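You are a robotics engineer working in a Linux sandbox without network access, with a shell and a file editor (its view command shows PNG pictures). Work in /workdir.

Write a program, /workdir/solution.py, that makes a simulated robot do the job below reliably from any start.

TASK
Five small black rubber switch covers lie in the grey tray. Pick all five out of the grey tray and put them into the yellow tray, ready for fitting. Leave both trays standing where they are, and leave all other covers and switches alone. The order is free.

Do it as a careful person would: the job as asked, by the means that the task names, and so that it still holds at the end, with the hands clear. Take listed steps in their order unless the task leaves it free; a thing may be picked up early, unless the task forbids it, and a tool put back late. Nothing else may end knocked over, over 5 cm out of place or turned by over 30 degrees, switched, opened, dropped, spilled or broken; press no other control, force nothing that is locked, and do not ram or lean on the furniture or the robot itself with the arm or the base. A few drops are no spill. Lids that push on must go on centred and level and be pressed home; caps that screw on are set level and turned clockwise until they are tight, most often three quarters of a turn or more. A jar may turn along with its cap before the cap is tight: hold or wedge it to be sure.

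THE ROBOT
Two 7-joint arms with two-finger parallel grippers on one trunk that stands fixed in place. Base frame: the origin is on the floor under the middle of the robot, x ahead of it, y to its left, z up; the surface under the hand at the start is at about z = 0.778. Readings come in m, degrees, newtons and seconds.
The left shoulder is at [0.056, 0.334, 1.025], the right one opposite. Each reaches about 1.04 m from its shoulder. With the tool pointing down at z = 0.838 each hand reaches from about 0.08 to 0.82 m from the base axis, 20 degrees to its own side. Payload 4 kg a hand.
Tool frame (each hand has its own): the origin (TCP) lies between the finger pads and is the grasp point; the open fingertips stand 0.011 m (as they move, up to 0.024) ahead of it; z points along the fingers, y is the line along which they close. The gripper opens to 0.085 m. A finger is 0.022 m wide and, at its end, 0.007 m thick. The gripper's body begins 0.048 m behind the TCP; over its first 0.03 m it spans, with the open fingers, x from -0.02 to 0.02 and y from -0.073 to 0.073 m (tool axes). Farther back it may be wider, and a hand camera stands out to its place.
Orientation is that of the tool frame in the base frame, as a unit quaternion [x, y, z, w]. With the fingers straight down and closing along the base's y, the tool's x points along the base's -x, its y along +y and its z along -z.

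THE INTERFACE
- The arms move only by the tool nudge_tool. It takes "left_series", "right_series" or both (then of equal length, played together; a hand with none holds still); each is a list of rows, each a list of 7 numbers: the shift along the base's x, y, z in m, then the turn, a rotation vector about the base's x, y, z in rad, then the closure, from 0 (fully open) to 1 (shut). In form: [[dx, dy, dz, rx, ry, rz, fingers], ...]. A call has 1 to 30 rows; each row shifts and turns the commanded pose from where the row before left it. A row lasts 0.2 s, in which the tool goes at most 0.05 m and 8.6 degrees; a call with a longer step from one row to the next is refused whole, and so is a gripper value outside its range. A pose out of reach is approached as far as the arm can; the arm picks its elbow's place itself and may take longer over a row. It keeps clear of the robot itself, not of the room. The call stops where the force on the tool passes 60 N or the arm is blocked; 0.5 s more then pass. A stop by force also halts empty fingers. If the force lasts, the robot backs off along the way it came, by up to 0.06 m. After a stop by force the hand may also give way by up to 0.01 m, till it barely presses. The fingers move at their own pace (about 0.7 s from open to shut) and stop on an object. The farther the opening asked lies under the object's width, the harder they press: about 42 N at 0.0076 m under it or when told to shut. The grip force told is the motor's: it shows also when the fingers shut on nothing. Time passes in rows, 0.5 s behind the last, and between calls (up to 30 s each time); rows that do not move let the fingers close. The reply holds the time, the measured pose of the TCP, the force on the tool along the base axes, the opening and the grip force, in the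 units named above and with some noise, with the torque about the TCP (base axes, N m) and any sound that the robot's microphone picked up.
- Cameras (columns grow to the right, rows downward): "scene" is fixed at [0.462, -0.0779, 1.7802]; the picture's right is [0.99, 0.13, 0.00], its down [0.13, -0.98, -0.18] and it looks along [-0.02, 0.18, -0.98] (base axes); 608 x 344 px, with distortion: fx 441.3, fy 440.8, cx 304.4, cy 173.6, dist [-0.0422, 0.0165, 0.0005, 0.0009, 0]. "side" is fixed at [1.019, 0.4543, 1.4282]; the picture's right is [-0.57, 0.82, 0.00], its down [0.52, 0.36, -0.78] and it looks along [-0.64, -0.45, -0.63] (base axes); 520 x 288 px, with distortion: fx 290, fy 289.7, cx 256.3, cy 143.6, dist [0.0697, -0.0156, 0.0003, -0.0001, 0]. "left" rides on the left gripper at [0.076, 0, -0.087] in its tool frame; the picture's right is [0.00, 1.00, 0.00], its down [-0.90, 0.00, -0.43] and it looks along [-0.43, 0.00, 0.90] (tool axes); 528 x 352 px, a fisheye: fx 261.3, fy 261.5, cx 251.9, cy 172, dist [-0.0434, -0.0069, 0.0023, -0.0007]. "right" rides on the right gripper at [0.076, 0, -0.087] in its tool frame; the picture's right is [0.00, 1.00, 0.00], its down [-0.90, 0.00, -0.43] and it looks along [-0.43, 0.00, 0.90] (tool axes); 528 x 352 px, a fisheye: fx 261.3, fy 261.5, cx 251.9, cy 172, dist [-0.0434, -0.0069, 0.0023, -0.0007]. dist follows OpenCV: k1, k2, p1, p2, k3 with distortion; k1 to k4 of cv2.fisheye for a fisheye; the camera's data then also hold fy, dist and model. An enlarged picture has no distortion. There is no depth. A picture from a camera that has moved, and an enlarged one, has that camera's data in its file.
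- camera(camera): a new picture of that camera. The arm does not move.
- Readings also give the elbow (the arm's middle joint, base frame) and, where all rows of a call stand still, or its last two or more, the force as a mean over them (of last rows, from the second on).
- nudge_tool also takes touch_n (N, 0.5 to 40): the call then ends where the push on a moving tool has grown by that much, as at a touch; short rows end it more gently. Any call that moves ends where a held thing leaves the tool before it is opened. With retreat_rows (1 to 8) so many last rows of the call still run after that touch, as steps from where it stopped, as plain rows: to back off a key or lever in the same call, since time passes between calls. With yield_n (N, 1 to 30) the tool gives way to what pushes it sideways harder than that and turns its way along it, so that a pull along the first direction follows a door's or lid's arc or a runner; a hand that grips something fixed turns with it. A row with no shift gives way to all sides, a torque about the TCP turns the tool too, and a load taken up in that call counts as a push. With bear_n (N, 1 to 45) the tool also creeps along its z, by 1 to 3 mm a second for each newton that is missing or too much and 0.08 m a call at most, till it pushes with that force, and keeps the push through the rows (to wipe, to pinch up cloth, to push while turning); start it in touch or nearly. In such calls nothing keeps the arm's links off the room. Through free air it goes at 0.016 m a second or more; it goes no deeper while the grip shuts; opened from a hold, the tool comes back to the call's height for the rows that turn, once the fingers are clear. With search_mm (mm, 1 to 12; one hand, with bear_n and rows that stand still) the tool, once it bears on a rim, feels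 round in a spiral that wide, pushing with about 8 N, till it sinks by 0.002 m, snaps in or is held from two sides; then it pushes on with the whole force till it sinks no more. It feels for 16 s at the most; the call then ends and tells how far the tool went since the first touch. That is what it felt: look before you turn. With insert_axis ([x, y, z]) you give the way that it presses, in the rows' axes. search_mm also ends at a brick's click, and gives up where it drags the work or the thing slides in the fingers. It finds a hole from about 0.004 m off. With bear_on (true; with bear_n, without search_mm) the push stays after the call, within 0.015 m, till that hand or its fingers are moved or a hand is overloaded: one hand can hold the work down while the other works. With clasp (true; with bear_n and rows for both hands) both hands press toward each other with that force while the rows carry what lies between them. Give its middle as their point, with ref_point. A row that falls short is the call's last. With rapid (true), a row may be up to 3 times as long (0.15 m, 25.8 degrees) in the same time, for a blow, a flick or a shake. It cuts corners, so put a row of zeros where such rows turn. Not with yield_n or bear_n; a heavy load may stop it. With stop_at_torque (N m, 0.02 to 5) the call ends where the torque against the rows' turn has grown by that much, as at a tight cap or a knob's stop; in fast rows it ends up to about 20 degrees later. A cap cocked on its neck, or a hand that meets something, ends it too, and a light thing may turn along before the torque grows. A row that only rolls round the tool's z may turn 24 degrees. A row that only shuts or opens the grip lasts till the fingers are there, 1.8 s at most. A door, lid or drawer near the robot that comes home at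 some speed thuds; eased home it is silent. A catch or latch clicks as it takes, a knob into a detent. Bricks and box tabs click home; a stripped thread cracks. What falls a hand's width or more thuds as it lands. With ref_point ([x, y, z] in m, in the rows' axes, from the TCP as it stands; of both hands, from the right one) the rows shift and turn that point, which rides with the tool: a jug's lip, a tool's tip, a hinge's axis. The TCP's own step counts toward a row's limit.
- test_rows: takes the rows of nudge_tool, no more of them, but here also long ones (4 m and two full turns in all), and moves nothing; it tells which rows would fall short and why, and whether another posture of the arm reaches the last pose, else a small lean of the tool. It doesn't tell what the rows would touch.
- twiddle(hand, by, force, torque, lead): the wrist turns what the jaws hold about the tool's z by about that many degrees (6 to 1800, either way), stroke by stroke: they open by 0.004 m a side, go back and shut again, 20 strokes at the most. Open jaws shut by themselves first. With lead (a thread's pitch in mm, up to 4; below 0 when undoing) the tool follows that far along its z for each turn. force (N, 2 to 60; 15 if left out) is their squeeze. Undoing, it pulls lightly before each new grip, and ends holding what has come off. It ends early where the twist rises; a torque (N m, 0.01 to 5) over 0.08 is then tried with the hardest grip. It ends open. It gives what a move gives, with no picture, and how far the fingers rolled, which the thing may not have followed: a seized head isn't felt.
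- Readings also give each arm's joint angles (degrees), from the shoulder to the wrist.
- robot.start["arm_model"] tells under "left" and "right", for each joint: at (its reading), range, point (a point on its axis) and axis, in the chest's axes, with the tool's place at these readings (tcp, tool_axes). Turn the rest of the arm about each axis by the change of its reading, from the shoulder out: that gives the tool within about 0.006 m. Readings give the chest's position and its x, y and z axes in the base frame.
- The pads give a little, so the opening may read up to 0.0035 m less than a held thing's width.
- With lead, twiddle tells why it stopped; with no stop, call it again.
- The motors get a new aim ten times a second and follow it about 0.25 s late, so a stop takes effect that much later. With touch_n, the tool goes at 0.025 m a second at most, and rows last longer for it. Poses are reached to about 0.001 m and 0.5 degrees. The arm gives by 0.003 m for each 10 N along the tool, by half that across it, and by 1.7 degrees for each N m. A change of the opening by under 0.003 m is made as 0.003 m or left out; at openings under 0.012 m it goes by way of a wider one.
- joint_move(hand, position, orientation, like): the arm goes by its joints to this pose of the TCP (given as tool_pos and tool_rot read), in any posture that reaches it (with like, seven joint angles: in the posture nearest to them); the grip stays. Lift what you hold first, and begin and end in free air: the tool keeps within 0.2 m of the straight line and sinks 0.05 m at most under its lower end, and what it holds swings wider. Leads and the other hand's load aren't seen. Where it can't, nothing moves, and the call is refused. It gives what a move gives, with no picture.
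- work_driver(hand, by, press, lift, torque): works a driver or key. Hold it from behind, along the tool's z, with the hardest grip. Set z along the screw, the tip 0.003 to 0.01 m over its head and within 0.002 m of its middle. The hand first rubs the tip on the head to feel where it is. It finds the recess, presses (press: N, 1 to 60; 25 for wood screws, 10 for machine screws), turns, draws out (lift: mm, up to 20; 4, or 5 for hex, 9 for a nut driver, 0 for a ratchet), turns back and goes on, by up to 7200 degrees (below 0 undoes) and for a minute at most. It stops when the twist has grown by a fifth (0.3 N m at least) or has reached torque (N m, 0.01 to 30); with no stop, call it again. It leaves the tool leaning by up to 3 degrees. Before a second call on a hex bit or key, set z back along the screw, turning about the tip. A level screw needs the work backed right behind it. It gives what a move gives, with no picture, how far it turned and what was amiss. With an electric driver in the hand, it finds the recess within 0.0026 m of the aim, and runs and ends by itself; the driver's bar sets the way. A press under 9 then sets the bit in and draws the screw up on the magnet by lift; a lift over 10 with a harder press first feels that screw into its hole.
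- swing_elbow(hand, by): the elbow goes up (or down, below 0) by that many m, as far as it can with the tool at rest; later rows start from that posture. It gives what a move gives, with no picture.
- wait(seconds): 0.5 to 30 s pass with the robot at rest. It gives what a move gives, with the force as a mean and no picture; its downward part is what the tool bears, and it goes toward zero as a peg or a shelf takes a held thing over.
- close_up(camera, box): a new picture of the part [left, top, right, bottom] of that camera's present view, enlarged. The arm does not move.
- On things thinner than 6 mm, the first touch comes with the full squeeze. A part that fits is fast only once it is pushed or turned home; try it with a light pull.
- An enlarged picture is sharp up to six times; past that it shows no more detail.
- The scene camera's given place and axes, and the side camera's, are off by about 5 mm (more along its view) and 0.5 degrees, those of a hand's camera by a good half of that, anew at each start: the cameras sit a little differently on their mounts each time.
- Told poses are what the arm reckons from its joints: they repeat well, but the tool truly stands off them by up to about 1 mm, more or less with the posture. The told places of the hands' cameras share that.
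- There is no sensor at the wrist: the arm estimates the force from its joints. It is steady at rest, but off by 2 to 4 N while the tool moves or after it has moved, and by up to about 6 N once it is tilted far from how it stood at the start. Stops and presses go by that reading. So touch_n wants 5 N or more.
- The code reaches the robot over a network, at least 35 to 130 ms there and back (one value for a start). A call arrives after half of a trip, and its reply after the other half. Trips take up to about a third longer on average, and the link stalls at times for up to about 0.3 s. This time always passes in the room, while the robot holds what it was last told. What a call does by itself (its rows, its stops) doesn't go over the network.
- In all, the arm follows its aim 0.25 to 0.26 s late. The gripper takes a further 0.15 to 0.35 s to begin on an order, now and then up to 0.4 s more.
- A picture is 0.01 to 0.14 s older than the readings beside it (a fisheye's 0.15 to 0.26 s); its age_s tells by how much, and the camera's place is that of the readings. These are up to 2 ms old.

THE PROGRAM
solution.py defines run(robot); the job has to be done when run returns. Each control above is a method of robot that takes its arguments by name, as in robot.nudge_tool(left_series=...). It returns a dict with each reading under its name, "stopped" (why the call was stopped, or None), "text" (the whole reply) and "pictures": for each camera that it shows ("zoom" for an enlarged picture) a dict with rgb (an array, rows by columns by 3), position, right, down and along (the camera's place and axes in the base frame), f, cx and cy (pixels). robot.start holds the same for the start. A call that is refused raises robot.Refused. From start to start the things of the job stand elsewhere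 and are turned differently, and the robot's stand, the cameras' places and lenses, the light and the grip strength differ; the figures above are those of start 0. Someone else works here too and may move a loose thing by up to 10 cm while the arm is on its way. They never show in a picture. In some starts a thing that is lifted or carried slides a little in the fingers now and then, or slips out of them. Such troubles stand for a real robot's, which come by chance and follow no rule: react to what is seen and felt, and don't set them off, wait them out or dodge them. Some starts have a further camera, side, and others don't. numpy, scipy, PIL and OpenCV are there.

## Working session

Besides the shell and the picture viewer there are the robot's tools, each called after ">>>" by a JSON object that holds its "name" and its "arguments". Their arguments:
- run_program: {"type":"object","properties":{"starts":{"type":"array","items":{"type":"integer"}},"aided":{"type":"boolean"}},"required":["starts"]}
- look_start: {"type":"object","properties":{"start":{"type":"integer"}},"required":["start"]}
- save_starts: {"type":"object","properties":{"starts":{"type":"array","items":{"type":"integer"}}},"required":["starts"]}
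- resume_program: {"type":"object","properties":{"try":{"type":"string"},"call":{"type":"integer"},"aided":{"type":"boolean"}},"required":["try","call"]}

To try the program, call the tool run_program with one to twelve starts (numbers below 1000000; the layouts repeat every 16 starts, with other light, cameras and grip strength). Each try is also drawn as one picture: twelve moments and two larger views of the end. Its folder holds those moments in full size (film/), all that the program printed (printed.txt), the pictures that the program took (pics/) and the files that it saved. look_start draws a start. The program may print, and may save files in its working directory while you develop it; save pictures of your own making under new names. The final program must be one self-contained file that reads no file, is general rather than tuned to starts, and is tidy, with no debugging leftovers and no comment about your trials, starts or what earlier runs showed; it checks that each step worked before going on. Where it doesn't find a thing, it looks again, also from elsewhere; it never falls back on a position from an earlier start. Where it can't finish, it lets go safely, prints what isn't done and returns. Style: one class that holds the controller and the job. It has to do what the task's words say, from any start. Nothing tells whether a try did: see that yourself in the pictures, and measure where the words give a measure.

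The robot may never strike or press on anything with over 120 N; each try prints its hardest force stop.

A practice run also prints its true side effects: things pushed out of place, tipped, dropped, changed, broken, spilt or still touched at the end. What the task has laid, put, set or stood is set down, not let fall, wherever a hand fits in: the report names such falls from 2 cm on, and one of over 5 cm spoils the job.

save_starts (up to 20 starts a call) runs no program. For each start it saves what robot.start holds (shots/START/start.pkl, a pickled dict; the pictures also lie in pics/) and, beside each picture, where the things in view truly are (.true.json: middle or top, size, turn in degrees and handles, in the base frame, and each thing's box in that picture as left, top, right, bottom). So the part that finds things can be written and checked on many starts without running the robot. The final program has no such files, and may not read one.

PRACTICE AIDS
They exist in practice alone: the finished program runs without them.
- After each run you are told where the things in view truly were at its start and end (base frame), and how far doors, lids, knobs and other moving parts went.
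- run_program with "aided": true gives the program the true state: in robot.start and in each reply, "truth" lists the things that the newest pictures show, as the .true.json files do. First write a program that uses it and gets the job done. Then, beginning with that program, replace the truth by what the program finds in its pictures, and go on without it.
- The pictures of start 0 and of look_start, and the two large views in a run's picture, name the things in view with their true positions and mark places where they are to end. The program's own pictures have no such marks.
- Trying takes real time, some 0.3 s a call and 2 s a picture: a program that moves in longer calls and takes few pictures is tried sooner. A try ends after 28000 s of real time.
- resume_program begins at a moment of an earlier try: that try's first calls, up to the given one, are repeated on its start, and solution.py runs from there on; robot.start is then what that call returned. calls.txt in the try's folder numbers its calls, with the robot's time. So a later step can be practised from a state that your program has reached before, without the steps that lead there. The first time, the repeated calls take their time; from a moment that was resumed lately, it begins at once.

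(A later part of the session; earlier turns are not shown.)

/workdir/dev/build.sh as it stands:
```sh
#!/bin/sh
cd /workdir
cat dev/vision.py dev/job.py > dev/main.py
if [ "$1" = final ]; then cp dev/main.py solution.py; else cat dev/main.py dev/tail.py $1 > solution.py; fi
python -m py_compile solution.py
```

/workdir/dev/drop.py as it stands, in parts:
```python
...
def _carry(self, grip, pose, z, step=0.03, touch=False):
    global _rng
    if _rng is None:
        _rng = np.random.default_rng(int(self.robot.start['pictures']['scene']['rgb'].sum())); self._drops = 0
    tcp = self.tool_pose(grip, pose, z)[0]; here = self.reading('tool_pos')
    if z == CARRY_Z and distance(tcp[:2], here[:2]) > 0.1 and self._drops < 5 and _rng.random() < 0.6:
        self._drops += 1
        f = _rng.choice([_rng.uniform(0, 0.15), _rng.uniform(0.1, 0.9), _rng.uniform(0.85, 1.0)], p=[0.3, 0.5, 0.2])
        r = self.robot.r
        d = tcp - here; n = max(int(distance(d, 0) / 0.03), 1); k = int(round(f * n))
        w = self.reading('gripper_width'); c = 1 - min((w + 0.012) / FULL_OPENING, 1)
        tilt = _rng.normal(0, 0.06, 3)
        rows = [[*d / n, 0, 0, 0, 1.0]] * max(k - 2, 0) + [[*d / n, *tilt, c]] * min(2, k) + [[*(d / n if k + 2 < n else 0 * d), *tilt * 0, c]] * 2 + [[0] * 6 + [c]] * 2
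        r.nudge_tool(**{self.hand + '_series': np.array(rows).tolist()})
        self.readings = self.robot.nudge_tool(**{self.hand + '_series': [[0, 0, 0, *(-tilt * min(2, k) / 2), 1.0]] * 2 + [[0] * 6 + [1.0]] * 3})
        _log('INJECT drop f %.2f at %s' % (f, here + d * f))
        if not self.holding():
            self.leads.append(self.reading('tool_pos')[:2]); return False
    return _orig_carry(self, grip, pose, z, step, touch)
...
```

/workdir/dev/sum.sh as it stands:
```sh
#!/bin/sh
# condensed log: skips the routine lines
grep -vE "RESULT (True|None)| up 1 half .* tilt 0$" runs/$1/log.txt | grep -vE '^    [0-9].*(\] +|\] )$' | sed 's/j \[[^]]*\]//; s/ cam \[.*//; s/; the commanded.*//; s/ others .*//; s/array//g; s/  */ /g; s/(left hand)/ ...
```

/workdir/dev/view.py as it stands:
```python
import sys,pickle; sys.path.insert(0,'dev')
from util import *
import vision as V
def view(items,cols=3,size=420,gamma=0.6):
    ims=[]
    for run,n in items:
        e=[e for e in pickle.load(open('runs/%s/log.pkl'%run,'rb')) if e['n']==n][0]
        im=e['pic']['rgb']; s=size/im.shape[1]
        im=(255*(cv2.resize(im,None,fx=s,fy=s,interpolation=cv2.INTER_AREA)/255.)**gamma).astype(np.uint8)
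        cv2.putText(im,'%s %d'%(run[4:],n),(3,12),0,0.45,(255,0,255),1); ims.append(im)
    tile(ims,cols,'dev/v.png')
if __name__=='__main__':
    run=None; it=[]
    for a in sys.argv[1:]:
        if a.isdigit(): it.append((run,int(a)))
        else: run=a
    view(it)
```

View /workdir/dev/v.png

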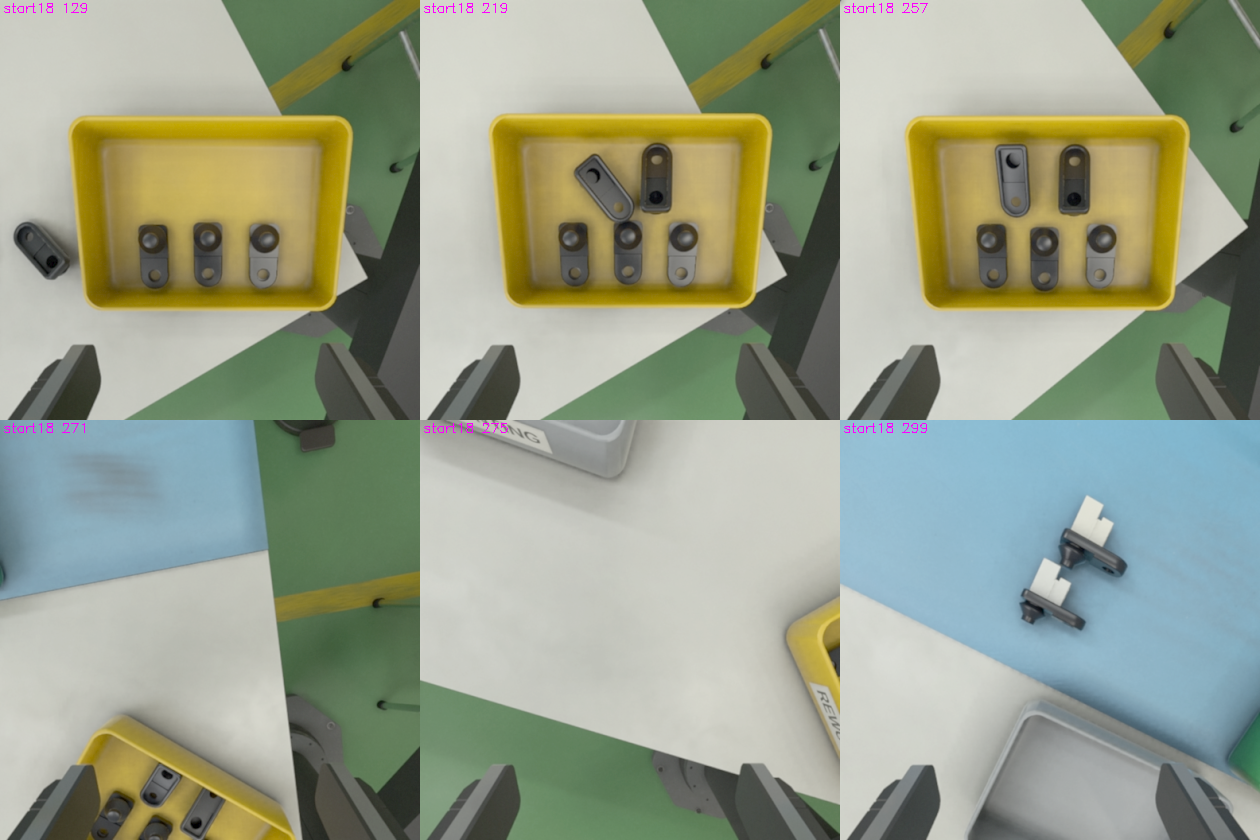

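```bash
cd /workdir && dev/sum.sh 011_start17 | grep -vE "inspect (grey|yellow)" | tail -n +2 | cut -c1-150 | head -70
```

```text
13 plan grip at [-0.004 0. ] turn 0 lean 0 w 0.022 op 0.036 h 0.0012 gap 0.0069 merit 0.0053 cover [0.6554 0.0342] 227 up 1 -> None
29 plan grip at [-0.014 0. ] turn 270 lean -3 w 0.010 op 0.024 h 0.0140 gap 0.0070 merit 0.0069 cover [0.7065 0.0504] 225 up 1 -> [ 0.6765 0.0354 225.
40 plan grip at [0.002 0. ] turn 0 lean 0 w 0.022 op 0.036 h 0.0012 gap 0.0047 merit 0.0046 cover [0.6771 0.0347] 225 up 1 -> None
INJECT drop f 0.49 at [0.5458 0.0316 0.8564]
46 deliver RESULT False
51 plan grip at [-0.014 0. ] turn 270 lean 0 w 0.010 op 0.024 h 0.0140 gap 0.0070 merit 0.0069 cover [ 0.6486 -0.0193] 225 up 1 -> [ 0.6686 0.0307 224
62 plan grip at [0.002 0. ] turn 0 lean 0 w 0.022 op 0.036 h 0.0012 gap 0.0062 merit 0.0059 cover [0.6685 0.0316] 225 up 1 -> None
INJECT drop f 0.02 at [0.6619 0.0299 0.8561]
68 deliver RESULT False
 [-0.0217 0.0024] 194 up 1 half [0.025 0.011] sc 0.83 err [-2. 1.5] dyaw 0 tilt 17
73 plan grip at [-0.014 0. ] turn 0 lean 0 w 0.010 op 0.024 h 0.0140 gap 0.0070 merit 0.0069 cover [0.646 0.0315] 239 up 1 -> [ 0.666 0.0365 239.25 ]
84 plan grip at [0.002 0. ] turn 180 lean 0 w 0.022 op 0.036 h 0.0012 gap 0.0052 merit 0.0050 cover [0.667 0.0366] 244 up 1 -> None
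86 still_there RESULT False
86 take RESULT False
89 plan grip at [0.002 0. ] turn 180 lean 0 w 0.022 op 0.036 h 0.0012 gap 0.0052 merit 0.0051 cover [0.667 0.0365] 244 up 1 -> None
105 plan grip at [-0.014 0. ] turn 0 lean 0 w 0.010 op 0.024 h 0.0140 gap 0.0070 merit 0.0069 cover [0.6087 0.0222] 228 up 1 -> [ 0.6237 0.0222 227.62
116 plan grip at [0.002 0. ] turn 0 lean 0 w 0.022 op 0.036 h 0.0012 gap 0.0070 merit 0.0059 cover [0.624 0.0227] 228 up 1 -> None
INJECT drop f 0.08 at [0.6055 0.0213 0.8566]
122 deliver RESULT False
 [-0.0334 0.0206] -23 up 1 half [0.025 0.011] sc 0.69 err [-0.5 -0.4] dyaw -2 tilt 161
127 plan grip at [-0.014 0. ] turn 0 lean 0 w 0.010 op 0.024 h 0.0140 gap 0.0061 merit 0.0069 cover [0.6691 0.0879] 223 up 1 -> [ 0.6791 0.0829 223. ]
 [-0.0334 0.0206] -23 up 1 half [0.025 0.011] sc 0.69 err [-0.8 -0.1] dyaw -1 tilt 161
138 plan grip at [0.002 0. ] turn 0 lean 0 w 0.022 op 0.036 h 0.0012 gap 0.0063 merit 0.0059 cover [0.6799 0.0835] 222 up 1 -> None
 [-0.0321 0.0214] -23 up 0 half [0.0253 0.0116] sc 0.00 err [-0.6 1.3] dyaw -1 tilt 161
154 plan grip at [0.014 0. ] turn 180 lean 0 w 0.023 op 0.037 h 0.0040 gap 0.0065 merit 0.0047 cover [0.6244 0.0393] 22 up 0 -> [ 0.6294 0.0293 22.205
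 [-0.0359 0.0102] -22 up 0 half [0.0251 0.0111] sc 0.00 err [-0.9 0.6] dyaw 0 tilt 161
164 plan grip at [0.002 0. ] turn 180 lean 0 w 0.022 op 0.036 h 0.0012 gap 0.0070 merit 0.0059 cover [0.6291 0.0286] 23 up 0 -> None
INJECT drop f 0.54 at [0.5195 0.0113 0.8559]
169 deliver RESULT False
178 strays_near [0.4581 0.0011] [(([0.5251, 0.0716]), 79, ([0.025, 0.011]), True, 'err [-0.9 5.6] dyaw 175 tilt 121'), (([0.5577, 0.0437]), 52, ([0.02
180 strays_near [0.5251 0.0716] [(([0.5215, 0.0683]), 78, ([0.025, 0.011]), True, 'err [-4.5 2.3] dyaw 174 tilt 121'), (([0.5553, 0.041 ]), 53, ([0.02
180 plan grip at [-0.014 0. ] turn 120 lean 0 w 0.010 op 0.032 h 0.0140 gap 0.0055 merit 0.0062 cover [0.5215 0.0683] 78 up 1 -> [ 0.5265 0.0833 77.75
185 take RESULT False
192 strays_near [0.5215 0.0683] [(([0.5303, 0.0687]), 229, ([0.025, 0.011]), True, 'err [-1.7 1.7] dyaw -0 tilt 161'), (([0.5553, 0.0412]), 53, ([0.02
192 plan grip at [-0.014 0. ] turn 0 lean 0 w 0.010 op 0.024 h 0.0140 gap 0.0070 merit 0.0069 cover [0.5303 0.0687] 229 up 1 -> [ 0.5253 0.0787 228.87
197 take RESULT False
204 strays_near [0.5303 0.0687] [(([0.5305, 0.069 ]), 230, ([0.025, 0.011]), True, 'err [-1.5 1. ] dyaw 1 tilt 161'), (([0.555, 0.041]), 53, ([0.025, 
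204 plan grip at [-0.014 0. ] turn 0 lean 0 w 0.010 op 0.032 h 0.0140 gap 0.0110 merit 0.0068 cover [0.5305 0.069 ] 230 up 1 -> [ 0.5255 0.079 230. ]
209 take RESULT False
216 strays_near [0.5305 0.069 ] [(([0.5304, 0.0689]), 230, ([0.025, 0.011]), True, 'err [-1.6 0.9] dyaw 0 tilt 161'), (([0.5552, 0.041 ]), 53, ([0.025
216 plan grip at [0.002 0. ] turn 0 lean 0 w 0.022 op 0.029 h 0.0012 gap 0.0031 merit 0.0030 cover [0.5304 0.0689] 230 up 1 -> [ 0.5254 0.0789 230.375
231 strays_near [0.5304 0.0689] [(([0.5235, 0.0797]), 232, ([0.025, 0.011]), True, 'err [-1.5 1.7] dyaw 2 tilt 161'), (([0.5552, 0.0411]), 54, ([0.025
231 plan grip at [0.002 0. ] turn 0 lean 0 w 0.022 op 0.036 h 0.0012 gap 0.0070 merit 0.0059 cover [0.5235 0.0797] 232 up 1 -> None
INJECT drop f 0.92 at [ 0.4269 -0.0011 0.8563]
237 deliver RESULT False
 [ 0.0115 -0.0141] 184 up 1 half [0.025 0.011] sc 0.94 err [-0.6 1.6] dyaw -1 tilt 161
240 plan grip at [0. 0.005] turn 270 lean 0 w 0.050 op 0.064 h 0.0012 gap 0.0070 merit 0.0034 cover [0.4324 0.0076] 246 up 1 -> None
 [ 0.0298 -0.0374] 179 up 1 half [0.025 0.011] sc 0.86 err [0. 0.] dyaw -3 tilt 161
 [ 0.0302 -0.0373] 178 up 1 half [0.025 0.011] sc 0.86 err [-0.4 0.1] dyaw -4 tilt 161
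260 strays_near [ 0.4199 -0.0077] [(([0.5531, 0.0344]), 62, ([0.018, 0.016]), False, 'err [-4.9 -3.6] dyaw 9 tilt 121')]
262 strays_near [0.5531 0.0344] [(([0.5582, 0.0399]), 58, ([0.025, 0.011]), True, 'err [0.2 1.9] dyaw 5 tilt 121')]
262 plan grip at [-0.014 0. ] turn 120 lean 0 w 0.010 op 0.032 h 0.0140 gap 0.0080 merit 0.0068 cover [0.5582 0.0399] 58 up 1 -> [ 0.5282 0.0749 57.62
264 still_there RESULT False
264 take RESULT False
 [ 0.0299 -0.0373] 179 up 1 half [0.025 0.011] sc 0.86 err [ 0. -0.1] dyaw -3 tilt 161
270 strays_near [0.5582 0.0399] [(([0.5582, 0.0401]), 56, ([0.025, 0.011]), True, 'err [0.2 2.1] dyaw 3 tilt 121')]
270 plan grip at [-0.014 0. ] turn 120 lean 0 w 0.010 op 0.032 h 0.0140 gap 0.0080 merit 0.0068 cover [0.5582 0.0401] 56 up 1 -> [ 0.5282 0.0751 56.12
272 first_doubt RESULT False
 273 take 486.4 [0.5522, 0.0278, 0.8241] F [-0.1, -1.0, 1.8] w 0.0316 ['stopped in row 10 : TOUCH
273 take RESULT False
 [ 0.0311 -0.0374] 178 up 1 half [0.025 0.011] sc 0.87 err [0.4 0.9] dyaw -4 tilt 161
280 strays_near [0.5582 0.0401] [(([0.5585, 0.0386]), 232, ([0.025, 0.011]), True, 'err [0.5 0.6] dyaw -180 tilt 121')]
280 plan grip at [ 0. -0.005] turn 270 lean 0 w 0.050 op 0.072 h 0.0040 gap 0.0070 merit 0.0033 cover [0.5585 0.0386] 232 up 1 -> [ 0.5385 0.0836 232.
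 [ 0.031 -0.0375] 179 up 1 half [0.025 0.011] sc 0.86 err [0.1 1.6] dyaw -3 tilt 161
295 strays_near [0.5585 0.0386] [(([0.5371, 0.0836]), 52, ([0.025, 0.011]), True, 'err [-0.9 1.6] dyaw -0 tilt 121')]
297 strays_near [0.5371 0.0836] [(([0.5335, 0.0858]), 53, ([0.025, 0.011]), True, 'err [-4.5 3.8] dyaw 1 tilt 121')]
297 plan grip at [0.002 0. ] turn 180 lean 0 w 0.022 op 0.036 h 0.0012 gap 0.0070 merit 0.0059 cover [0.5335 0.0858] 53 up 1 -> None
299 still_there RESULT False
299 take RESULT False
 [ 0.0311 -0.0377] 179 up 1 half [0.025 0.011] sc 0.87 err [0.4 1.8] dyaw -2 tilt 161
```

```bash
cd /workdir && sed -i 's/tilt = _rng.normal(0, 0.06, 3)/tilt = _rng.uniform(-0.08, 0.08, 3)/' dev/drop.py && dev/build.sh dev/drop.py && dev/sum.sh 011_start19 | grep -E "INJECT|False|TOUCH|LOST" | cut -c1-110 | grep -v strays_near | head -30
```

```text
7 survey left {'grey': (([0.7015, 0.073 ]), 45), 'yellow': (([ 0.4365, -0.0948]), 144)} foreign [(([0.8903, 0.
INJECT drop f 0.82 at [ 0.4737 -0.0578 0.8562]
46 deliver RESULT False
53 still_there RESULT False
53 take RESULT False
INJECT drop f 0.89 at [ 0.4827 -0.0626 0.8562]
126 deliver RESULT False
INJECT drop f 0.45 at [ 0.5134 -0.0759 0.8563]
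180 deliver RESULT False
212 take RESULT False
221 still_there RESULT False
221 take RESULT False
229 first_doubt RESULT False
232 take RESULT False
241 first_doubt RESULT False
244 take RESULT False
INJECT drop f 0.12 at [ 0.5153 -0.0319 0.8559]
274 deliver RESULT False
```

>>> {"name": "run_program", "arguments": {"starts": [20,21,22,23,24,25], "aided": true}}

```text
start 20: the program ran to its end; ended at 597 s after 360 calls; force stops 0; side effects: counting tray was pushed out of place; picture: runs/012_start20/film.png
truly, at the start (base frame, m): new rubber cover middle [0.691, 0.068, 0.79], turned -133.0 degrees; yellow rework tray middle [0.447, -0.124, 0.8], turned 47.0 degrees; new rubber cover middle [0.706, 0.12, 0.79], turned -135.0 degrees; new rubber cover middle [0.647, 0.055, 0.79], turned -133.0 degrees; new rubber cover middle [0.743, 0.084, 0.79], turned -135.0 degrees; new rubber cover middle [0.684, 0.013, 0.79], turned -135.0 degrees; parts scale tare button middle [0.597, -0.349, 0.799], slid to -0.0 (shut 0.0, open 0.002); green OK tray middle [0.682, -0.138, 0.802], turned -135.0 degrees; tester's air valve middle [0.85, -0.221, 0.968], turned to 90.0 degrees (shut 0.0, open 90.0); parts scale middle [0.697, -0.371, 0.789], turned -135.0 degrees; cover's boot middle [0.656, 0.065, 0.8], slid to 0.0 (shut 0.0, open 0.004); count reset button middle [0.905, -0.177, 0.968], slid to -0.0 (shut 0.0, open 0.004); cover's boot middle [0.716, 0.13, 0.8], slid to 0.0 (shut 0.0, open 0.004); grey counting tray middle [0.7, 0.078, 0.8], turned -135.0 degrees; cover's boot middle [0.752, 0.093, 0.8], slid to 0.0 (shut 0.0, open 0.004)
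truly, at the end (base frame, m): new rubber cover middle [0.453, -0.158, 0.79], turned -43.0 degrees; yellow rework tray middle [0.447, -0.125, 0.8], turned 47.0 degrees; new rubber cover middle [0.455, -0.074, 0.79], turned 137.0 degrees; new rubber cover middle [0.427, -0.106, 0.79], turned 137.0 degrees; new rubber cover middle [0.399, -0.137, 0.79], turned 137.0 degrees; new rubber cover middle [0.625, -0.065, 0.795], turned -135.0 degrees; parts scale tare button middle [0.597, -0.349, 0.799], slid to -0.0 (shut 0.0, open 0.002); cover's boot middle [0.409, -0.147, 0.8], slid to 0.0 (shut 0.0, open 0.004); cover's boot middle [0.443, -0.149, 0.8], slid to 0.0 (shut 0.0, open 0.004)
truly, parts that move: parts scale tare button slides from 0 (shut) to 2 (open) mm: -0 at the start, -0 to -0 on the way, -0 at the end; tester's air valve turns from 0 (shut) to 90 (open) degrees: 90 at the start, 90 to 90 on the way, 90 at the end; cover's boot slides from 0 (shut) to 4 (open) mm: 0 at the start, 0 to 4.2 on the way, 0 at the end; count reset button slides from 0 (shut) to 4 (open) mm: -0 at the start, -0 to -0 on the way, -0 at the end; start button slides from 0 (shut) to 4 (open) mm: -0 at the start, -0 to -0 on the way, -0 at the end
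Stopped: too many attempts have failed.
Not done: only 4 of 5 covers were seen in the yellow tray.
calls 355 time 596.9 leads 5 misses 18 doubts 27

start 21: the program ran to its end; ended at 512 s after 296 calls; force stops 0; side effects: none; picture: runs/012_start21/film.png
truly, at the start (base frame, m): new rubber cover middle [0.691, 0.068, 0.79], turned -133.0 degrees; yellow rework tray middle [0.38, -0.105, 0.8], turned -109.0 degrees; new rubber cover middle [0.706, 0.121, 0.79], turned -135.0 degrees; new rubber cover middle [0.647, 0.055, 0.79], turned -133.0 degrees; new rubber cover middle [0.743, 0.084, 0.79], turned -135.0 degrees; new rubber cover middle [0.684, 0.013, 0.79], turned -135.0 degrees; green OK tray middle [0.682, -0.138, 0.802], turned -135.0 degrees; parts scale tare button middle [0.597, -0.349, 0.799], slid to -0.0 (shut 0.0, open 0.002); grey counting tray middle [0.7, 0.078, 0.8], turned -135.0 degrees; tester's air valve middle [0.85, -0.221, 0.968], turned to 90.0 degrees (shut 0.0, open 90.0); parts scale middle [0.697, -0.371, 0.789], turned -135.0 degrees
truly, at the end (base frame, m): new rubber cover middle [0.412, -0.098, 0.792], turned 73.0 degrees; yellow rework tray middle [0.367, -0.114, 0.8], turned -107.0 degrees; new rubber cover middle [0.389, -0.145, 0.79], turned 161.0 degrees; new rubber cover middle [0.35, -0.061, 0.79], turned 169.0 degrees; new rubber cover middle [0.33, -0.148, 0.79], turned 162.0 degrees; new rubber cover middle [0.345, -0.093, 0.79], turned 169.0 degrees; parts scale tare button middle [0.597, -0.349, 0.799], slid to -0.0 (shut 0.0, open 0.002); cover's boot middle [0.343, -0.152, 0.8], slid to 0.0 (shut 0.0, open 0.004); cover's boot middle [0.402, -0.149, 0.8], slid to 0.0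 (shut 0.0, open 0.004)
truly, parts that move: parts scale tare button slides from 0 (shut) to 2 (open) mm: -0 at the start, -0 to -0 on the way, -0 at the end; tester's air valve turns from 0 (shut) to 90 (open) degrees: 90 at the start, 90 to 90 on the way, 90 at the end; count reset button slides from 0 (shut) to 4 (open) mm: -0 at the start, -0 to -0 on the way, -0 at the end; cover's boot slides from 0 (shut) to 4 (open) mm: 0 at the start, 0 to 4.1 on the way, 0 at the end
Done: all 5 covers lie in the yellow tray.
calls 291 time 512.2 leads 8 misses 8 doubts 7

start 22: the program ran to its end; ended at 569 s after 341 calls; force stops 0; side effects: rework tray was pushed out of place; picture: runs/012_start22/film.png
truly, at the start (base frame, m): new rubber cover middle [0.656, 0.032, 0.79], turned -133.0 degrees; yellow rework tray middle [0.443, -0.016, 0.8], turned 126.0 degrees; new rubber cover middle [0.671, 0.085, 0.79], turned -135.0 degrees; new rubber cover middle [0.612, 0.02, 0.79], turned -133.0 degrees; new rubber cover middle [0.707, 0.048, 0.79], turned -135.0 degrees; new rubber cover middle [0.649, -0.022, 0.79], turned -135.0 degrees; green OK tray middle [0.647, -0.173, 0.802], turned -135.0 degrees; parts scale tare button middle [0.561, -0.385, 0.799], slid to -0.0 (shut 0.0, open 0.002); grey counting tray middle [0.665, 0.042, 0.8], turned -135.0 degrees; tester's air valve middle [0.815, -0.256, 0.968], turned to 90.0 degrees (shut 0.0, open 90.0); cover's boot middle [0.717, 0.058, 0.8], slid to 0.0 (shut 0.0, open 0.004)
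truly, at the end (base frame, m): new rubber cover middle [0.577, 0.016, 0.801], turned -136.0 degrees; yellow rework tray middle [0.382, -0.024, 0.8], turned 123.0 degrees; new rubber cover middle [0.382, -0.073, 0.79], turned -147.0 degrees; new rubber cover middle [0.58, 0.019, 0.79], turned -136.0 degrees; new rubber cover middle [0.369, -0.044, 0.792], turned -146.0 degrees; new rubber cover middle [0.331, 0.003, 0.792], turned 42.0 degrees; parts scale tare button middle [0.561, -0.385, 0.799], slid to -0.0 (shut 0.0, open 0.002); parts scale middle [0.661, -0.407, 0.789], turned -135.0 degrees
truly, parts that move: parts scale tare button slides from 0 (shut) to 2 (open) mm: -0 at the start, -0 to -0 on the way, -0 at the end; tester's air valve turns from 0 (shut) to 90 (open) degrees: 90 at the start, 90 to 90 on the way, 90 at the end; cover's boot slides from 0 (shut) to 4 (open) mm: 0 at the start, 0 to 3.6 on the way, 0 at the end; count reset button slides from 0 (shut) to 4 (open) mm: -0 at the start, -0 to -0 on the way, -0 at the end; start button slides from 0 (shut) to 4 (open) mm: -0 at the start, -0 to -0 on the way, -0 at the end
Stopped: too many attempts have failed.
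Not done: only 3 of 5 covers were seen in the yellow tray.
calls 336 time 569.2 leads 4 misses 22 doubts 24

start 23: the program ran to its end; ended at 489 s after 277 calls; force stops 0; side effects: rework tray tipped; cover on the floor; cover on the floor; cover on the floor; cover on the floor; rework tray on the floor; picture: runs/012_start23/film.png
truly, at the start (base frame, m): new rubber cover middle [0.691, 0.068, 0.79], turned -133.0 degrees; yellow rework tray middle [0.448, 0.073, 0.8], turned 35.0 degrees; new rubber cover middle [0.706, 0.121, 0.79], turned -135.0 degrees; new rubber cover middle [0.647, 0.055, 0.79], turned -133.0 degrees; new rubber cover middle [0.743, 0.084, 0.79], turned -135.0 degrees; new rubber cover middle [0.684, 0.013, 0.79], turned -135.0 degrees; parts scale tare button middle [0.597, -0.349, 0.799], slid to -0.0 (shut 0.0, open 0.002); green OK tray middle [0.682, -0.138, 0.802], turned -135.0 degrees; cover's boot middle [0.694, 0.023, 0.8], slid to 0.0 (shut 0.0, open 0.004); parts scale middle [0.697, -0.371, 0.789], turned -135.0 degrees; tester's air valve middle [0.85, -0.221, 0.968], turned to 90.0 degrees (shut 0.0, open 90.0)
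truly, at the end (base frame, m): new rubber cover middle [0.661, 0.088, 0.793], turned -166.0 degrees; parts scale tare button middle [0.597, -0.349, 0.799], slid to -0.0 (shut 0.0, open 0.002)
truly, parts that move: parts scale tare button slides from 0 (shut) to 2 (open) mm: -0 at the start, -0 to -0 on the way, -0 at the end; cover's boot slides from 0 (shut) to 4 (open) mm: 0 at the start, 0 to 4.2 on the way, 0 at the end; tester's air valve turns from 0 (shut) to 90 (open) degrees: 90 at the start, 90 to 90 on the way, 90 at the end; count reset button slides from 0 (shut) to 4 (open) mm: -0 at the start, -0 to -0 on the way, -0 at the end
Stopped: the yellow tray was not found.
Not done: only 4 of 5 covers were seen in the yellow tray.
calls 272 time 488.8 leads 4 misses 11 doubts 5

start 24: the program ran to its end; ended at 347 s after 180 calls; force stops 0; side effects: none; picture: runs/012_start24/film.png
truly, at the start (base frame, m): new rubber cover middle [0.726, 0.103, 0.79], turned -133.0 degrees; yellow rework tray middle [0.537, 0.0, 0.8], turned -11.0 degrees; new rubber cover middle [0.741, 0.156, 0.79], turned -135.0 degrees; new rubber cover middle [0.682, 0.091, 0.79], turned -133.0 degrees; new rubber cover middle [0.778, 0.119, 0.79], turned -135.0 degrees; new rubber cover middle [0.72, 0.049, 0.79], turned -135.0 degrees; parts scale tare button middle [0.632, -0.314, 0.799], slid to -0.0 (shut 0.0, open 0.002); green OK tray middle [0.718, -0.102, 0.802], turned -135.0 degrees
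truly, at the end (base frame, m): new rubber cover middle [0.492, -0.02, 0.79], turned 79.0 degrees; yellow rework tray middle [0.537, 0.0, 0.8], turned -11.0 degrees; new rubber cover middle [0.522, 0.03, 0.792], turned 77.0 degrees; new rubber cover middle [0.564, 0.023, 0.79], turned 79.0 degrees; new rubber cover middle [0.574, -0.036, 0.79], turned 79.0 degrees; new rubber cover middle [0.532, -0.027, 0.79], turned 79.0 degrees; parts scale tare button middle [0.632, -0.314, 0.799], slid to -0.0 (shut 0.0, open 0.002)
truly, parts that move: parts scale tare button slides from 0 (shut) to 2 (open) mm: -0 at the start, -0 to -0 on the way, -0 at the end; count reset button slides from 0 (shut) to 4 (open) mm: -0 at the start, -0 to -0 on the way, -0 at the end; tester's air valve turns from 0 (shut) to 90 (open) degrees: 90 at the start, 90 to 90 on the way, 90 at the end; start button slides from 0 (shut) to 4 (open) mm: -0 at the start, -0 to -0 on the way, -0 at the end; tester's power switch turns from 0 (shut) to 90 (open) degrees: 90 at the start, 90 to 90 on the way, 90 at the end; cover's boot slides from 0 (shut) to 4 (open) mm: 0 at the start, 0 to 4.2 on the way, 0 at the end
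Done: all 5 covers lie in the yellow tray.
calls 178 time 346.6 leads 2 misses 0 doubts 1

start 25: the program ran to its end; ended at 769 s after 401 calls; force stops 0; side effects: counting tray was pushed out of place; new rubber cover was let fall 4 cm into its place; picture: runs/012_start25/film.png
truly, at the start (base frame, m): new rubber cover middle [0.726, 0.103, 0.79], turned -133.0 degrees; yellow rework tray middle [0.386, 0.006, 0.8], turned -139.0 degrees; new rubber cover middle [0.741, 0.156, 0.79], turned -135.0 degrees; new rubber cover middle [0.682, 0.091, 0.79], turned -133.0 degrees; new rubber cover middle [0.778, 0.119, 0.79], turned -135.0 degrees; new rubber cover middle [0.72, 0.048, 0.79], turned -135.0 degrees; green OK tray middle [0.718, -0.103, 0.802], turned -135.0 degrees; parts scale tare button middle [0.632, -0.314, 0.799], slid to -0.0 (shut 0.0, open 0.002); cover's boot middle [0.692, 0.101, 0.8], slid to 0.0 (shut 0.0, open 0.004); cover's boot middle [0.729, 0.058, 0.8], slid to 0.0 (shut 0.0, open 0.004)
truly, at the end (base frame, m): new rubber cover middle [0.558, 0.046, 0.829], turned -65.0 degrees; yellow rework tray middle [0.393, -0.003, 0.8], turned -140.0 degrees; new rubber cover middle [0.408, 0.045, 0.79], turned 130.0 degrees; new rubber cover middle [0.378, 0.017, 0.79], turned -51.0 degrees; new rubber cover middle [0.343, -0.009, 0.79], turned 131.0 degrees; new rubber cover middle [0.613, 0.047, 0.786], turned -112.0 degrees; parts scale tare button middle [0.632, -0.314, 0.799], slid to -0.0 (shut 0.0, open 0.002)
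truly, parts that move: parts scale tare button slides from 0 (shut) to 2 (open) mm: -0 at the start, -0 to -0 on the way, -0 at the end; cover's boot slides from 0 (shut) to 4 (open) mm: 0 at the start, 0 to 4.2 on the way, 0 at the end; count reset button slides from 0 (shut) to 4 (open) mm: -0 at the start, -0 to -0 on the way, -0 at the end; start button slides from 0 (shut) to 4 (open) mm: -0 at the start, -0 to -0 on the way, -0 at the end
Stopped: the arm was held up with a cover in its hand.
Not done: only 3 of 5 covers were seen in the yellow tray.
calls 396 time 768.9 leads 5 misses 7 doubts 13
```

```bash
cd /workdir && s(){ dev/sum.sh $1 | grep -vE "inspect (grey|yellow)|first_doubt" | sed 's/plan grip at//; s/half \[0.025 0.011\]//; s/ lean 0//' | cut -c1-135; }; s 012_start23 | tail -n 42; grep "inspect yellow" runs/012_start23/log.txt | cut -c1-50 | tail -5
```

```text
192 take RESULT False
 [-0.0419 0.0516] -17 up 1  sc 0.66 err [-3.3 1.8] dyaw -180 tilt 107
194  [ 0. -0.005] turn 90 w 0.050 op 0.057 h 0.0012 gap -0.0128 merit -0.0154 cover [0.6387 0.0848] 27 up 1 -> None
 197 take 366.5 [0.6414, 0.0801, 0.8423] F [-0.7, 1.2, 2.1] w 0.0575 ['stopped in row 7 : TOUCH
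197 take RESULT False
 [-0.0421 0.0503] -18 up 1  sc 0.66 err [-1.8 0.4] dyaw 179 tilt 107
200  [ 0. -0.005] turn 90 w 0.050 op 0.064 h 0.0012 gap -0.0130 merit -0.0157 cover [0.6402 0.0834] 26 up 1 -> None
 203 take 373.8 [0.6433, 0.0785, 0.8406] F [-1.2, 2.0, 2.2] w 0.0644 ['stopped in row 7 : TOUCH
203 take RESULT False
 [-0.042 0.0501] -18 up 1  sc 0.67 err [-2. 0.9] dyaw 179 tilt 107
206  [-0.012 -0.0035] turn 120 w 0.010 op 0.032 h 0.0140 gap -0.0106 merit -0.0106 cover [0.641 0.0829] 26 up 1 -> None
 209 take 381.0 [0.632, 0.0741, 0.8463] F [-0.8, 1.6, 0.8] w 0.0315 ['stopped in row 5 : TOUCH
209 take RESULT False
 [-0.0418 0.0515] -18 up 1  sc 0.67 err [-2.6 2. ] dyaw 179 tilt 107
212  [ 0. -0.005] turn 90 w 0.050 op 0.072 h 0.0012 gap -0.0159 merit -0.0186 cover [0.6404 0.084 ] 26 up 1 -> None
 215 take 388.4 [0.6428, 0.0791, 0.8382] F [-0.7, 1.2, 1.8] w 0.072 ['stopped in row 7 : TOUCH
215 take RESULT False
 [-0.0422 0.0515] -17 up 1  sc 0.67 err [-3.1 2. ] dyaw 180 tilt 107
218  [0.014 0. ] turn 180 w 0.022 op 0.029 h 0.0012 gap -0.0208 merit -0.0221 cover [0.6409 0.084 ] 27 up 1 -> None
 221 take 397.1 [0.6535, 0.09, 0.8463] F [-1.7, 1.9, 1.2] w 0.0292 ['stopped in row 5 : TOUCH
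221 take RESULT False
 [-0.042 0.0512] -19 up 1  sc 0.66 err [-2. 1.3] dyaw 178 tilt 107
224  [-0.012 -0.0035] turn 120 w 0.010 op 0.032 h 0.0140 gap -0.0112 merit -0.0162 cover [0.642 0.0833] 25 up 1 -> None
 227 take 405.5 [0.6328, 0.0748, 0.8462] F [-0.5, 1.7, 0.6] w 0.0324 ['stopped in row 5 : TOUCH
227 take RESULT False
 [-0.0421 0.0504] -18 up 1  sc 0.65 err [-2.5 0.6] dyaw 179 tilt 107
230  [ 0. -0.005] turn 90 w 0.050 op 0.072 h 0.0012 gap -0.0148 merit -0.0225 cover [0.6425 0.0826] 26 up 1 -> None
 233 take 412.9 [0.6452, 0.078, 0.8381] F [-1.9, 1.9, 0.5] w 0.0725 ['stopped in row 7 : TOUCH
233 take RESULT False
 [-0.0418 0.0502] -18 up 1  sc 0.64 err [-1.8 0.4] dyaw 179 tilt 107
236  [0.002 0. ] turn 180 w 0.022 op 0.029 h 0.0012 gap -0.0231 merit -0.0232 cover [0.6432 0.0824] 26 up 1 -> None
 239 take 421.6 [0.6457, 0.0825, 0.8457] F [-0.2, 1.3, 0.1] w 0.0288 ['stopped in row 6 : TOUCH
239 take RESULT False
 [-0.0418 0.0515] -17 up 1  sc 0.67 err [-2.9 2.3] dyaw -180 tilt 107
242  [0.014 0. ] turn 180 w 0.022 op 0.036 h 0.0012 gap -0.0242 merit -0.0256 cover [0.6431 0.0833] 27 up 1 -> None
 246 take 438.9 [0.6559, 0.0935, 0.8078] F [-2.2, 3.9, 1.3] w 0.0212 ['heard: click']
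 249 deliver 446.1 [0.5017, 0.0634, 0.8574] F [0.1, 0.4, 1.5] w 0.0191 ['heard: click']
INJECT drop f 0.88 at [0.4918 0.061 0.8563]
251 yellow_tray_stands RESULT False
 252 deliver 453.2 [0.6564, 0.0898, 0.8568] F [-0.5, 0.8, -0.2] w 0.0163 ['heard: thud, thud, click, thud']
 254 set_down 457.8 [0.6558, 0.0891, 0.8106] F [-0.7, 1.4, 1.5] w 0.0152 ['stopped in row 6 : TOUCH
255 deliver RESULT False
96 inspect yellow [0.448 0.073] 34.6 score 0.96 ca
124 inspect yellow [0.4478 0.0728] 34.6 score 0.96
135 inspect yellow [0.4488 0.0735] 34.6 score 0.96
149 inspect yellow [0.4493 0.073 ] 34.5 score 0.96
176 inspect yellow [0.4493 0.073 ] 34.5 score 0.96
```

View /workdir/runs/012_start23/film.png

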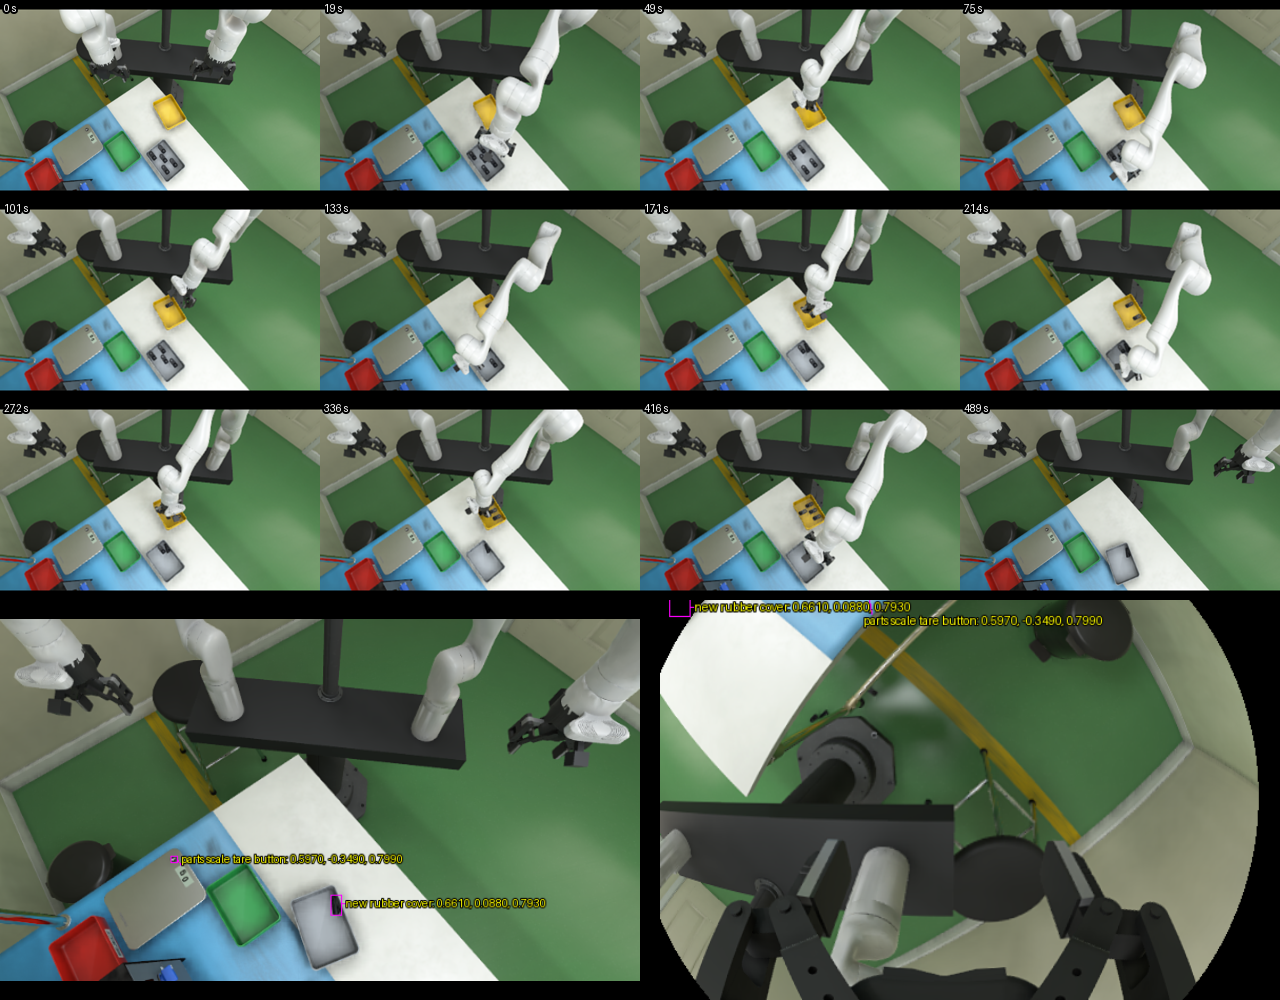

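```bash
cd /workdir && s(){ dev/sum.sh $1 | grep -vE "inspect (grey|yellow)|first_doubt|still_there" | sed 's/plan grip at//; s/half \[0.025 0.011\]//; s/ lean 0//; s/stopped in row//' | cut -c1-125; }; s 012_start20 | sed -n '/INJECT/,$p' | grep -vE "RESULT" | sed -n '1,26p'; echo; s 012_start22 | sed -n '/INJECT/,$p' | grep -vE "RESULT" | sed -n '1,24p'
```

```text
INJECT drop f 0.11 at [0.6654 0.0499 0.856 ]
 [-0.0585 -0.0105] -11 up 0 half [0.0237 0.0097] sc 0.00 err [-0.9 -0.2] dyaw 178 tilt 95
29  [-0.014 0. ] turn 270 lean -6 w 0.010 op 0.024 h 0.0140 gap 0.0070 merit 0.0069 cover [0.7421 0.0845] 225 up 1 -> [ 0.717
 [-0.0585 -0.0102] -12 up 0 half [0.0239 0.0098] sc 0.00 err [-0.9 -0. ] dyaw 177 tilt 95
40  [0.002 0. ] turn 0 w 0.022 op 0.036 h 0.0012 gap 0.0045 merit 0.0044 cover [0.7176 0.075 ] 225 up 1 -> None
 [-0.0585 -0.0104] -12 up 0 half [0.0239 0.0096] sc 0.00 err [-1.5 0.3] dyaw 178 tilt 96
56  [-0.014 0. ] turn 0 w 0.010 op 0.024 h 0.0140 gap 0.0061 merit 0.0069 cover [0.7049 0.1205] 223 up 1 -> [ 0.7149 0.1155 2
 [-0.0588 -0.0104] -12 up 0 half [0.0237 0.0096] sc 0.00 err [-1.4 0.4] dyaw 178 tilt 96
67  [0.002 0. ] turn 0 w 0.022 op 0.036 h 0.0012 gap 0.0059 merit 0.0057 cover [0.7152 0.1161] 223 up 1 -> None
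INJECT drop f 0.01 at [0.7113 0.1124 0.8562]
 [-0.0586 -0.0104] -11 up 0 half [0.024 0.0097] sc 0.00 err [-1.2 -0.4] dyaw 178 tilt 96
78  [-0.014 0. ] turn 0 w 0.010 op 0.024 h 0.0140 gap 0.0070 merit 0.0069 cover [0.6894 0.0951] 221 up 1 -> [ 0.6944 0.0901 2
 [-0.0586 -0.0105] -11 up 0 half [0.0238 0.0097] sc 0.00 err [-1.2 0.2] dyaw 178 tilt 96
89  [0.002 0. ] turn 0 w 0.022 op 0.036 h 0.0012 gap 0.0070 merit 0.0059 cover [0.6942 0.091 ] 221 up 1 -> None
 [-0.0585 -0.0105] -11 up 0 half [0.0237 0.0097] sc 0.00 err [-1.4 0. ] dyaw 177 tilt 96
105  [-0.014 0. ] turn 240 w 0.010 op 0.024 h 0.0140 gap 0.0070 merit 0.0069 cover [0.6461 0.0557] 227 up 1 -> [ 0.6811 0.080
 [-0.0585 -0.0105] -11 up 0 half [0.0239 0.0096] sc 0.00 err [-0.6 0.5] dyaw 177 tilt 96
116  [0.002 0. ] turn 0 w 0.022 op 0.036 h 0.0012 gap 0.0066 merit 0.0059 cover [0.681 0.0814] 226 up 1 -> None
 [-0.0588 -0.0107] -10 up 0 half [0.0235 0.0096] sc 0.00 err [-1.4 0.1] dyaw 178 tilt 97
132  [-0.014 0.004] turn 270 lean -3 w 0.010 op 0.024 h 0.0140 gap 0.0058 merit 0.0059 cover [0.6834 0.0141] 224 up 1 -> None
 [-0.0584 -0.0109] -10 up 0 half [0.0239 0.0095] sc 0.00 err [-0.7 0.5] dyaw 179 tilt 97
136  [-0.014 0.004] turn 270 w 0.010 op 0.024 h 0.0140 gap 0.0059 merit 0.0060 cover [0.6832 0.0144] 224 up 1 -> None
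INJECT drop f 0.01 at [0.6939 0.0211 0.8688]
 [-0.0637 -0.0487] 18 up 1  sc 0.62 err [-1.1 -5. ] dyaw -177 tilt 128
 [-0.0584 -0.0137] -11 up 0 half [0.0246 0.0126] sc 0.00 err [-1.3 0.3] dyaw 179 tilt 121
146  [0.002 0. ] turn 180 w 0.025 op 0.047 h 0.0040 gap -0.0016 merit -0.0019 cover [0.6667 0.0283] 34 up 0 -> [ 0.6617 0.048

INJECT drop f 0.01 at [0.6563 0.0356 0.8563]
 [-0.0606 0.0247] 7 up 1  sc 0.63 err [-3.9 -0.5] dyaw -179 tilt 12
24  [-0.014 0. ] turn 270 lean -3 w 0.010 op 0.024 h 0.0140 gap 0.0070 merit 0.0069 cover [0.7059 0.0489] 225 up 1 -> [ 0.660
 [-0.0609 0.0246] 7 up 1  sc 0.63 err [-3.6 -0.6] dyaw -179 tilt 12
35  [0.002 0. ] turn 0 w 0.022 op 0.036 h 0.0012 gap 0.0070 merit 0.0059 cover [0.6606 0.0334] 225 up 1 -> None
INJECT drop f 0.46 at [0.5596 0.0011 0.8563]
 [-0.05 -0.0125] 184 up 1  sc 0.59 err [-2.1 -0.2] dyaw -0 tilt 154
 [-0.0606 0.0249] 6 up 1  sc 0.56 err [-4.1 -0.4] dyaw -178 tilt 13
46  [-0.014 0. ] turn 240 w 0.010 op 0.024 h 0.0140 gap 0.0062 merit 0.0069 cover [0.6691 0.0859] 225 up 1 -> [ 0.6741 0.0759
 [-0.0607 0.0248] 6 up 1  sc 0.56 err [-4.3 -0.6] dyaw -178 tilt 13
 [-0.0515 -0.0115] -0 up 0 half [0.0265 0.0115] sc 0.00 err [-4. -0.8] dyaw 176 tilt 154
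57  [0.002 0. ] turn 0 w 0.022 op 0.036 h 0.0012 gap 0.0049 merit 0.0047 cover [0.6739 0.0769] 224 up 1 -> None
 [-0.0607 0.0249] 5 up 1  sc 0.61 err [-3.5 -0.5] dyaw -178 tilt 13
 [-0.0515 -0.011 ] -0 up 0 half [0.0265 0.011 ] sc 0.00 err [-4.5 -0.3] dyaw 177 tilt 154
73  [-0.01 0. ] turn 180 w 0.010 op 0.017 h 0.0140 gap -0.0017 merit -0.0016 cover [0.6025 0.0185] 50 up 1 -> [ 0.6675 0.0685
 76 take 147.3 [0.5965, 0.0105, 0.8465] F [0.3, 1.6, 1.1] w 0.0164 [' 5 : TOUCH
 [-0.0607 0.0249] 5 up 1  sc 0.60 err [-3.4 -0.4] dyaw -178 tilt 13
 [-0.0515 -0.0115] -0 up 0 half [0.0265 0.0115] sc 0.00 err [-4. -0.5] dyaw 177 tilt 154
79  [-0.014 0.004] turn 270 w 0.010 op 0.024 h 0.0140 gap 0.0052 merit 0.0052 cover [ 0.6484 -0.0215] 224 up 1 -> None
 [-0.0605 0.0249] 5 up 1  sc 0.61 err [-3. 0.2] dyaw -178 tilt 13
 [-0.051 -0.011] 0 up 0 half [0.026 0.011] sc 0.00 err [-3.8 0.7] dyaw 177 tilt 154
83  [-0.014 0.004] turn 270 w 0.010 op 0.024 h 0.0140 gap 0.0062 merit 0.0061 cover [ 0.6485 -0.0206] 226 up 1 -> None
INJECT drop f 0.85 at [ 0.4707 -0.0039 0.8692]
 [0.0114 0.0077] 193 up 1  sc 0.60 err [-4.7 -1.6] dyaw -0 tilt 121
```

```bash
cd /workdir && cat > dev/lastgrey.py <<'EOF'
import sys,re; sys.path.insert(0,'dev')
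from view import view
it=[]
for run in sys.argv[1:]:
    L=[l for l in open('runs/%s/log.txt'%run) if re.match(r'\d+ inspect grey',l)]
    for k in (int(len(L)*0.62),-1): it.append((run,int(L[k].split()[0])))
view(it,cols=4,size=340)
EOF
python dev/lastgrey.py 012_start20 012_start22 012_start23 012_start25 012_start21 011_start19
```

```text
(no output)
```

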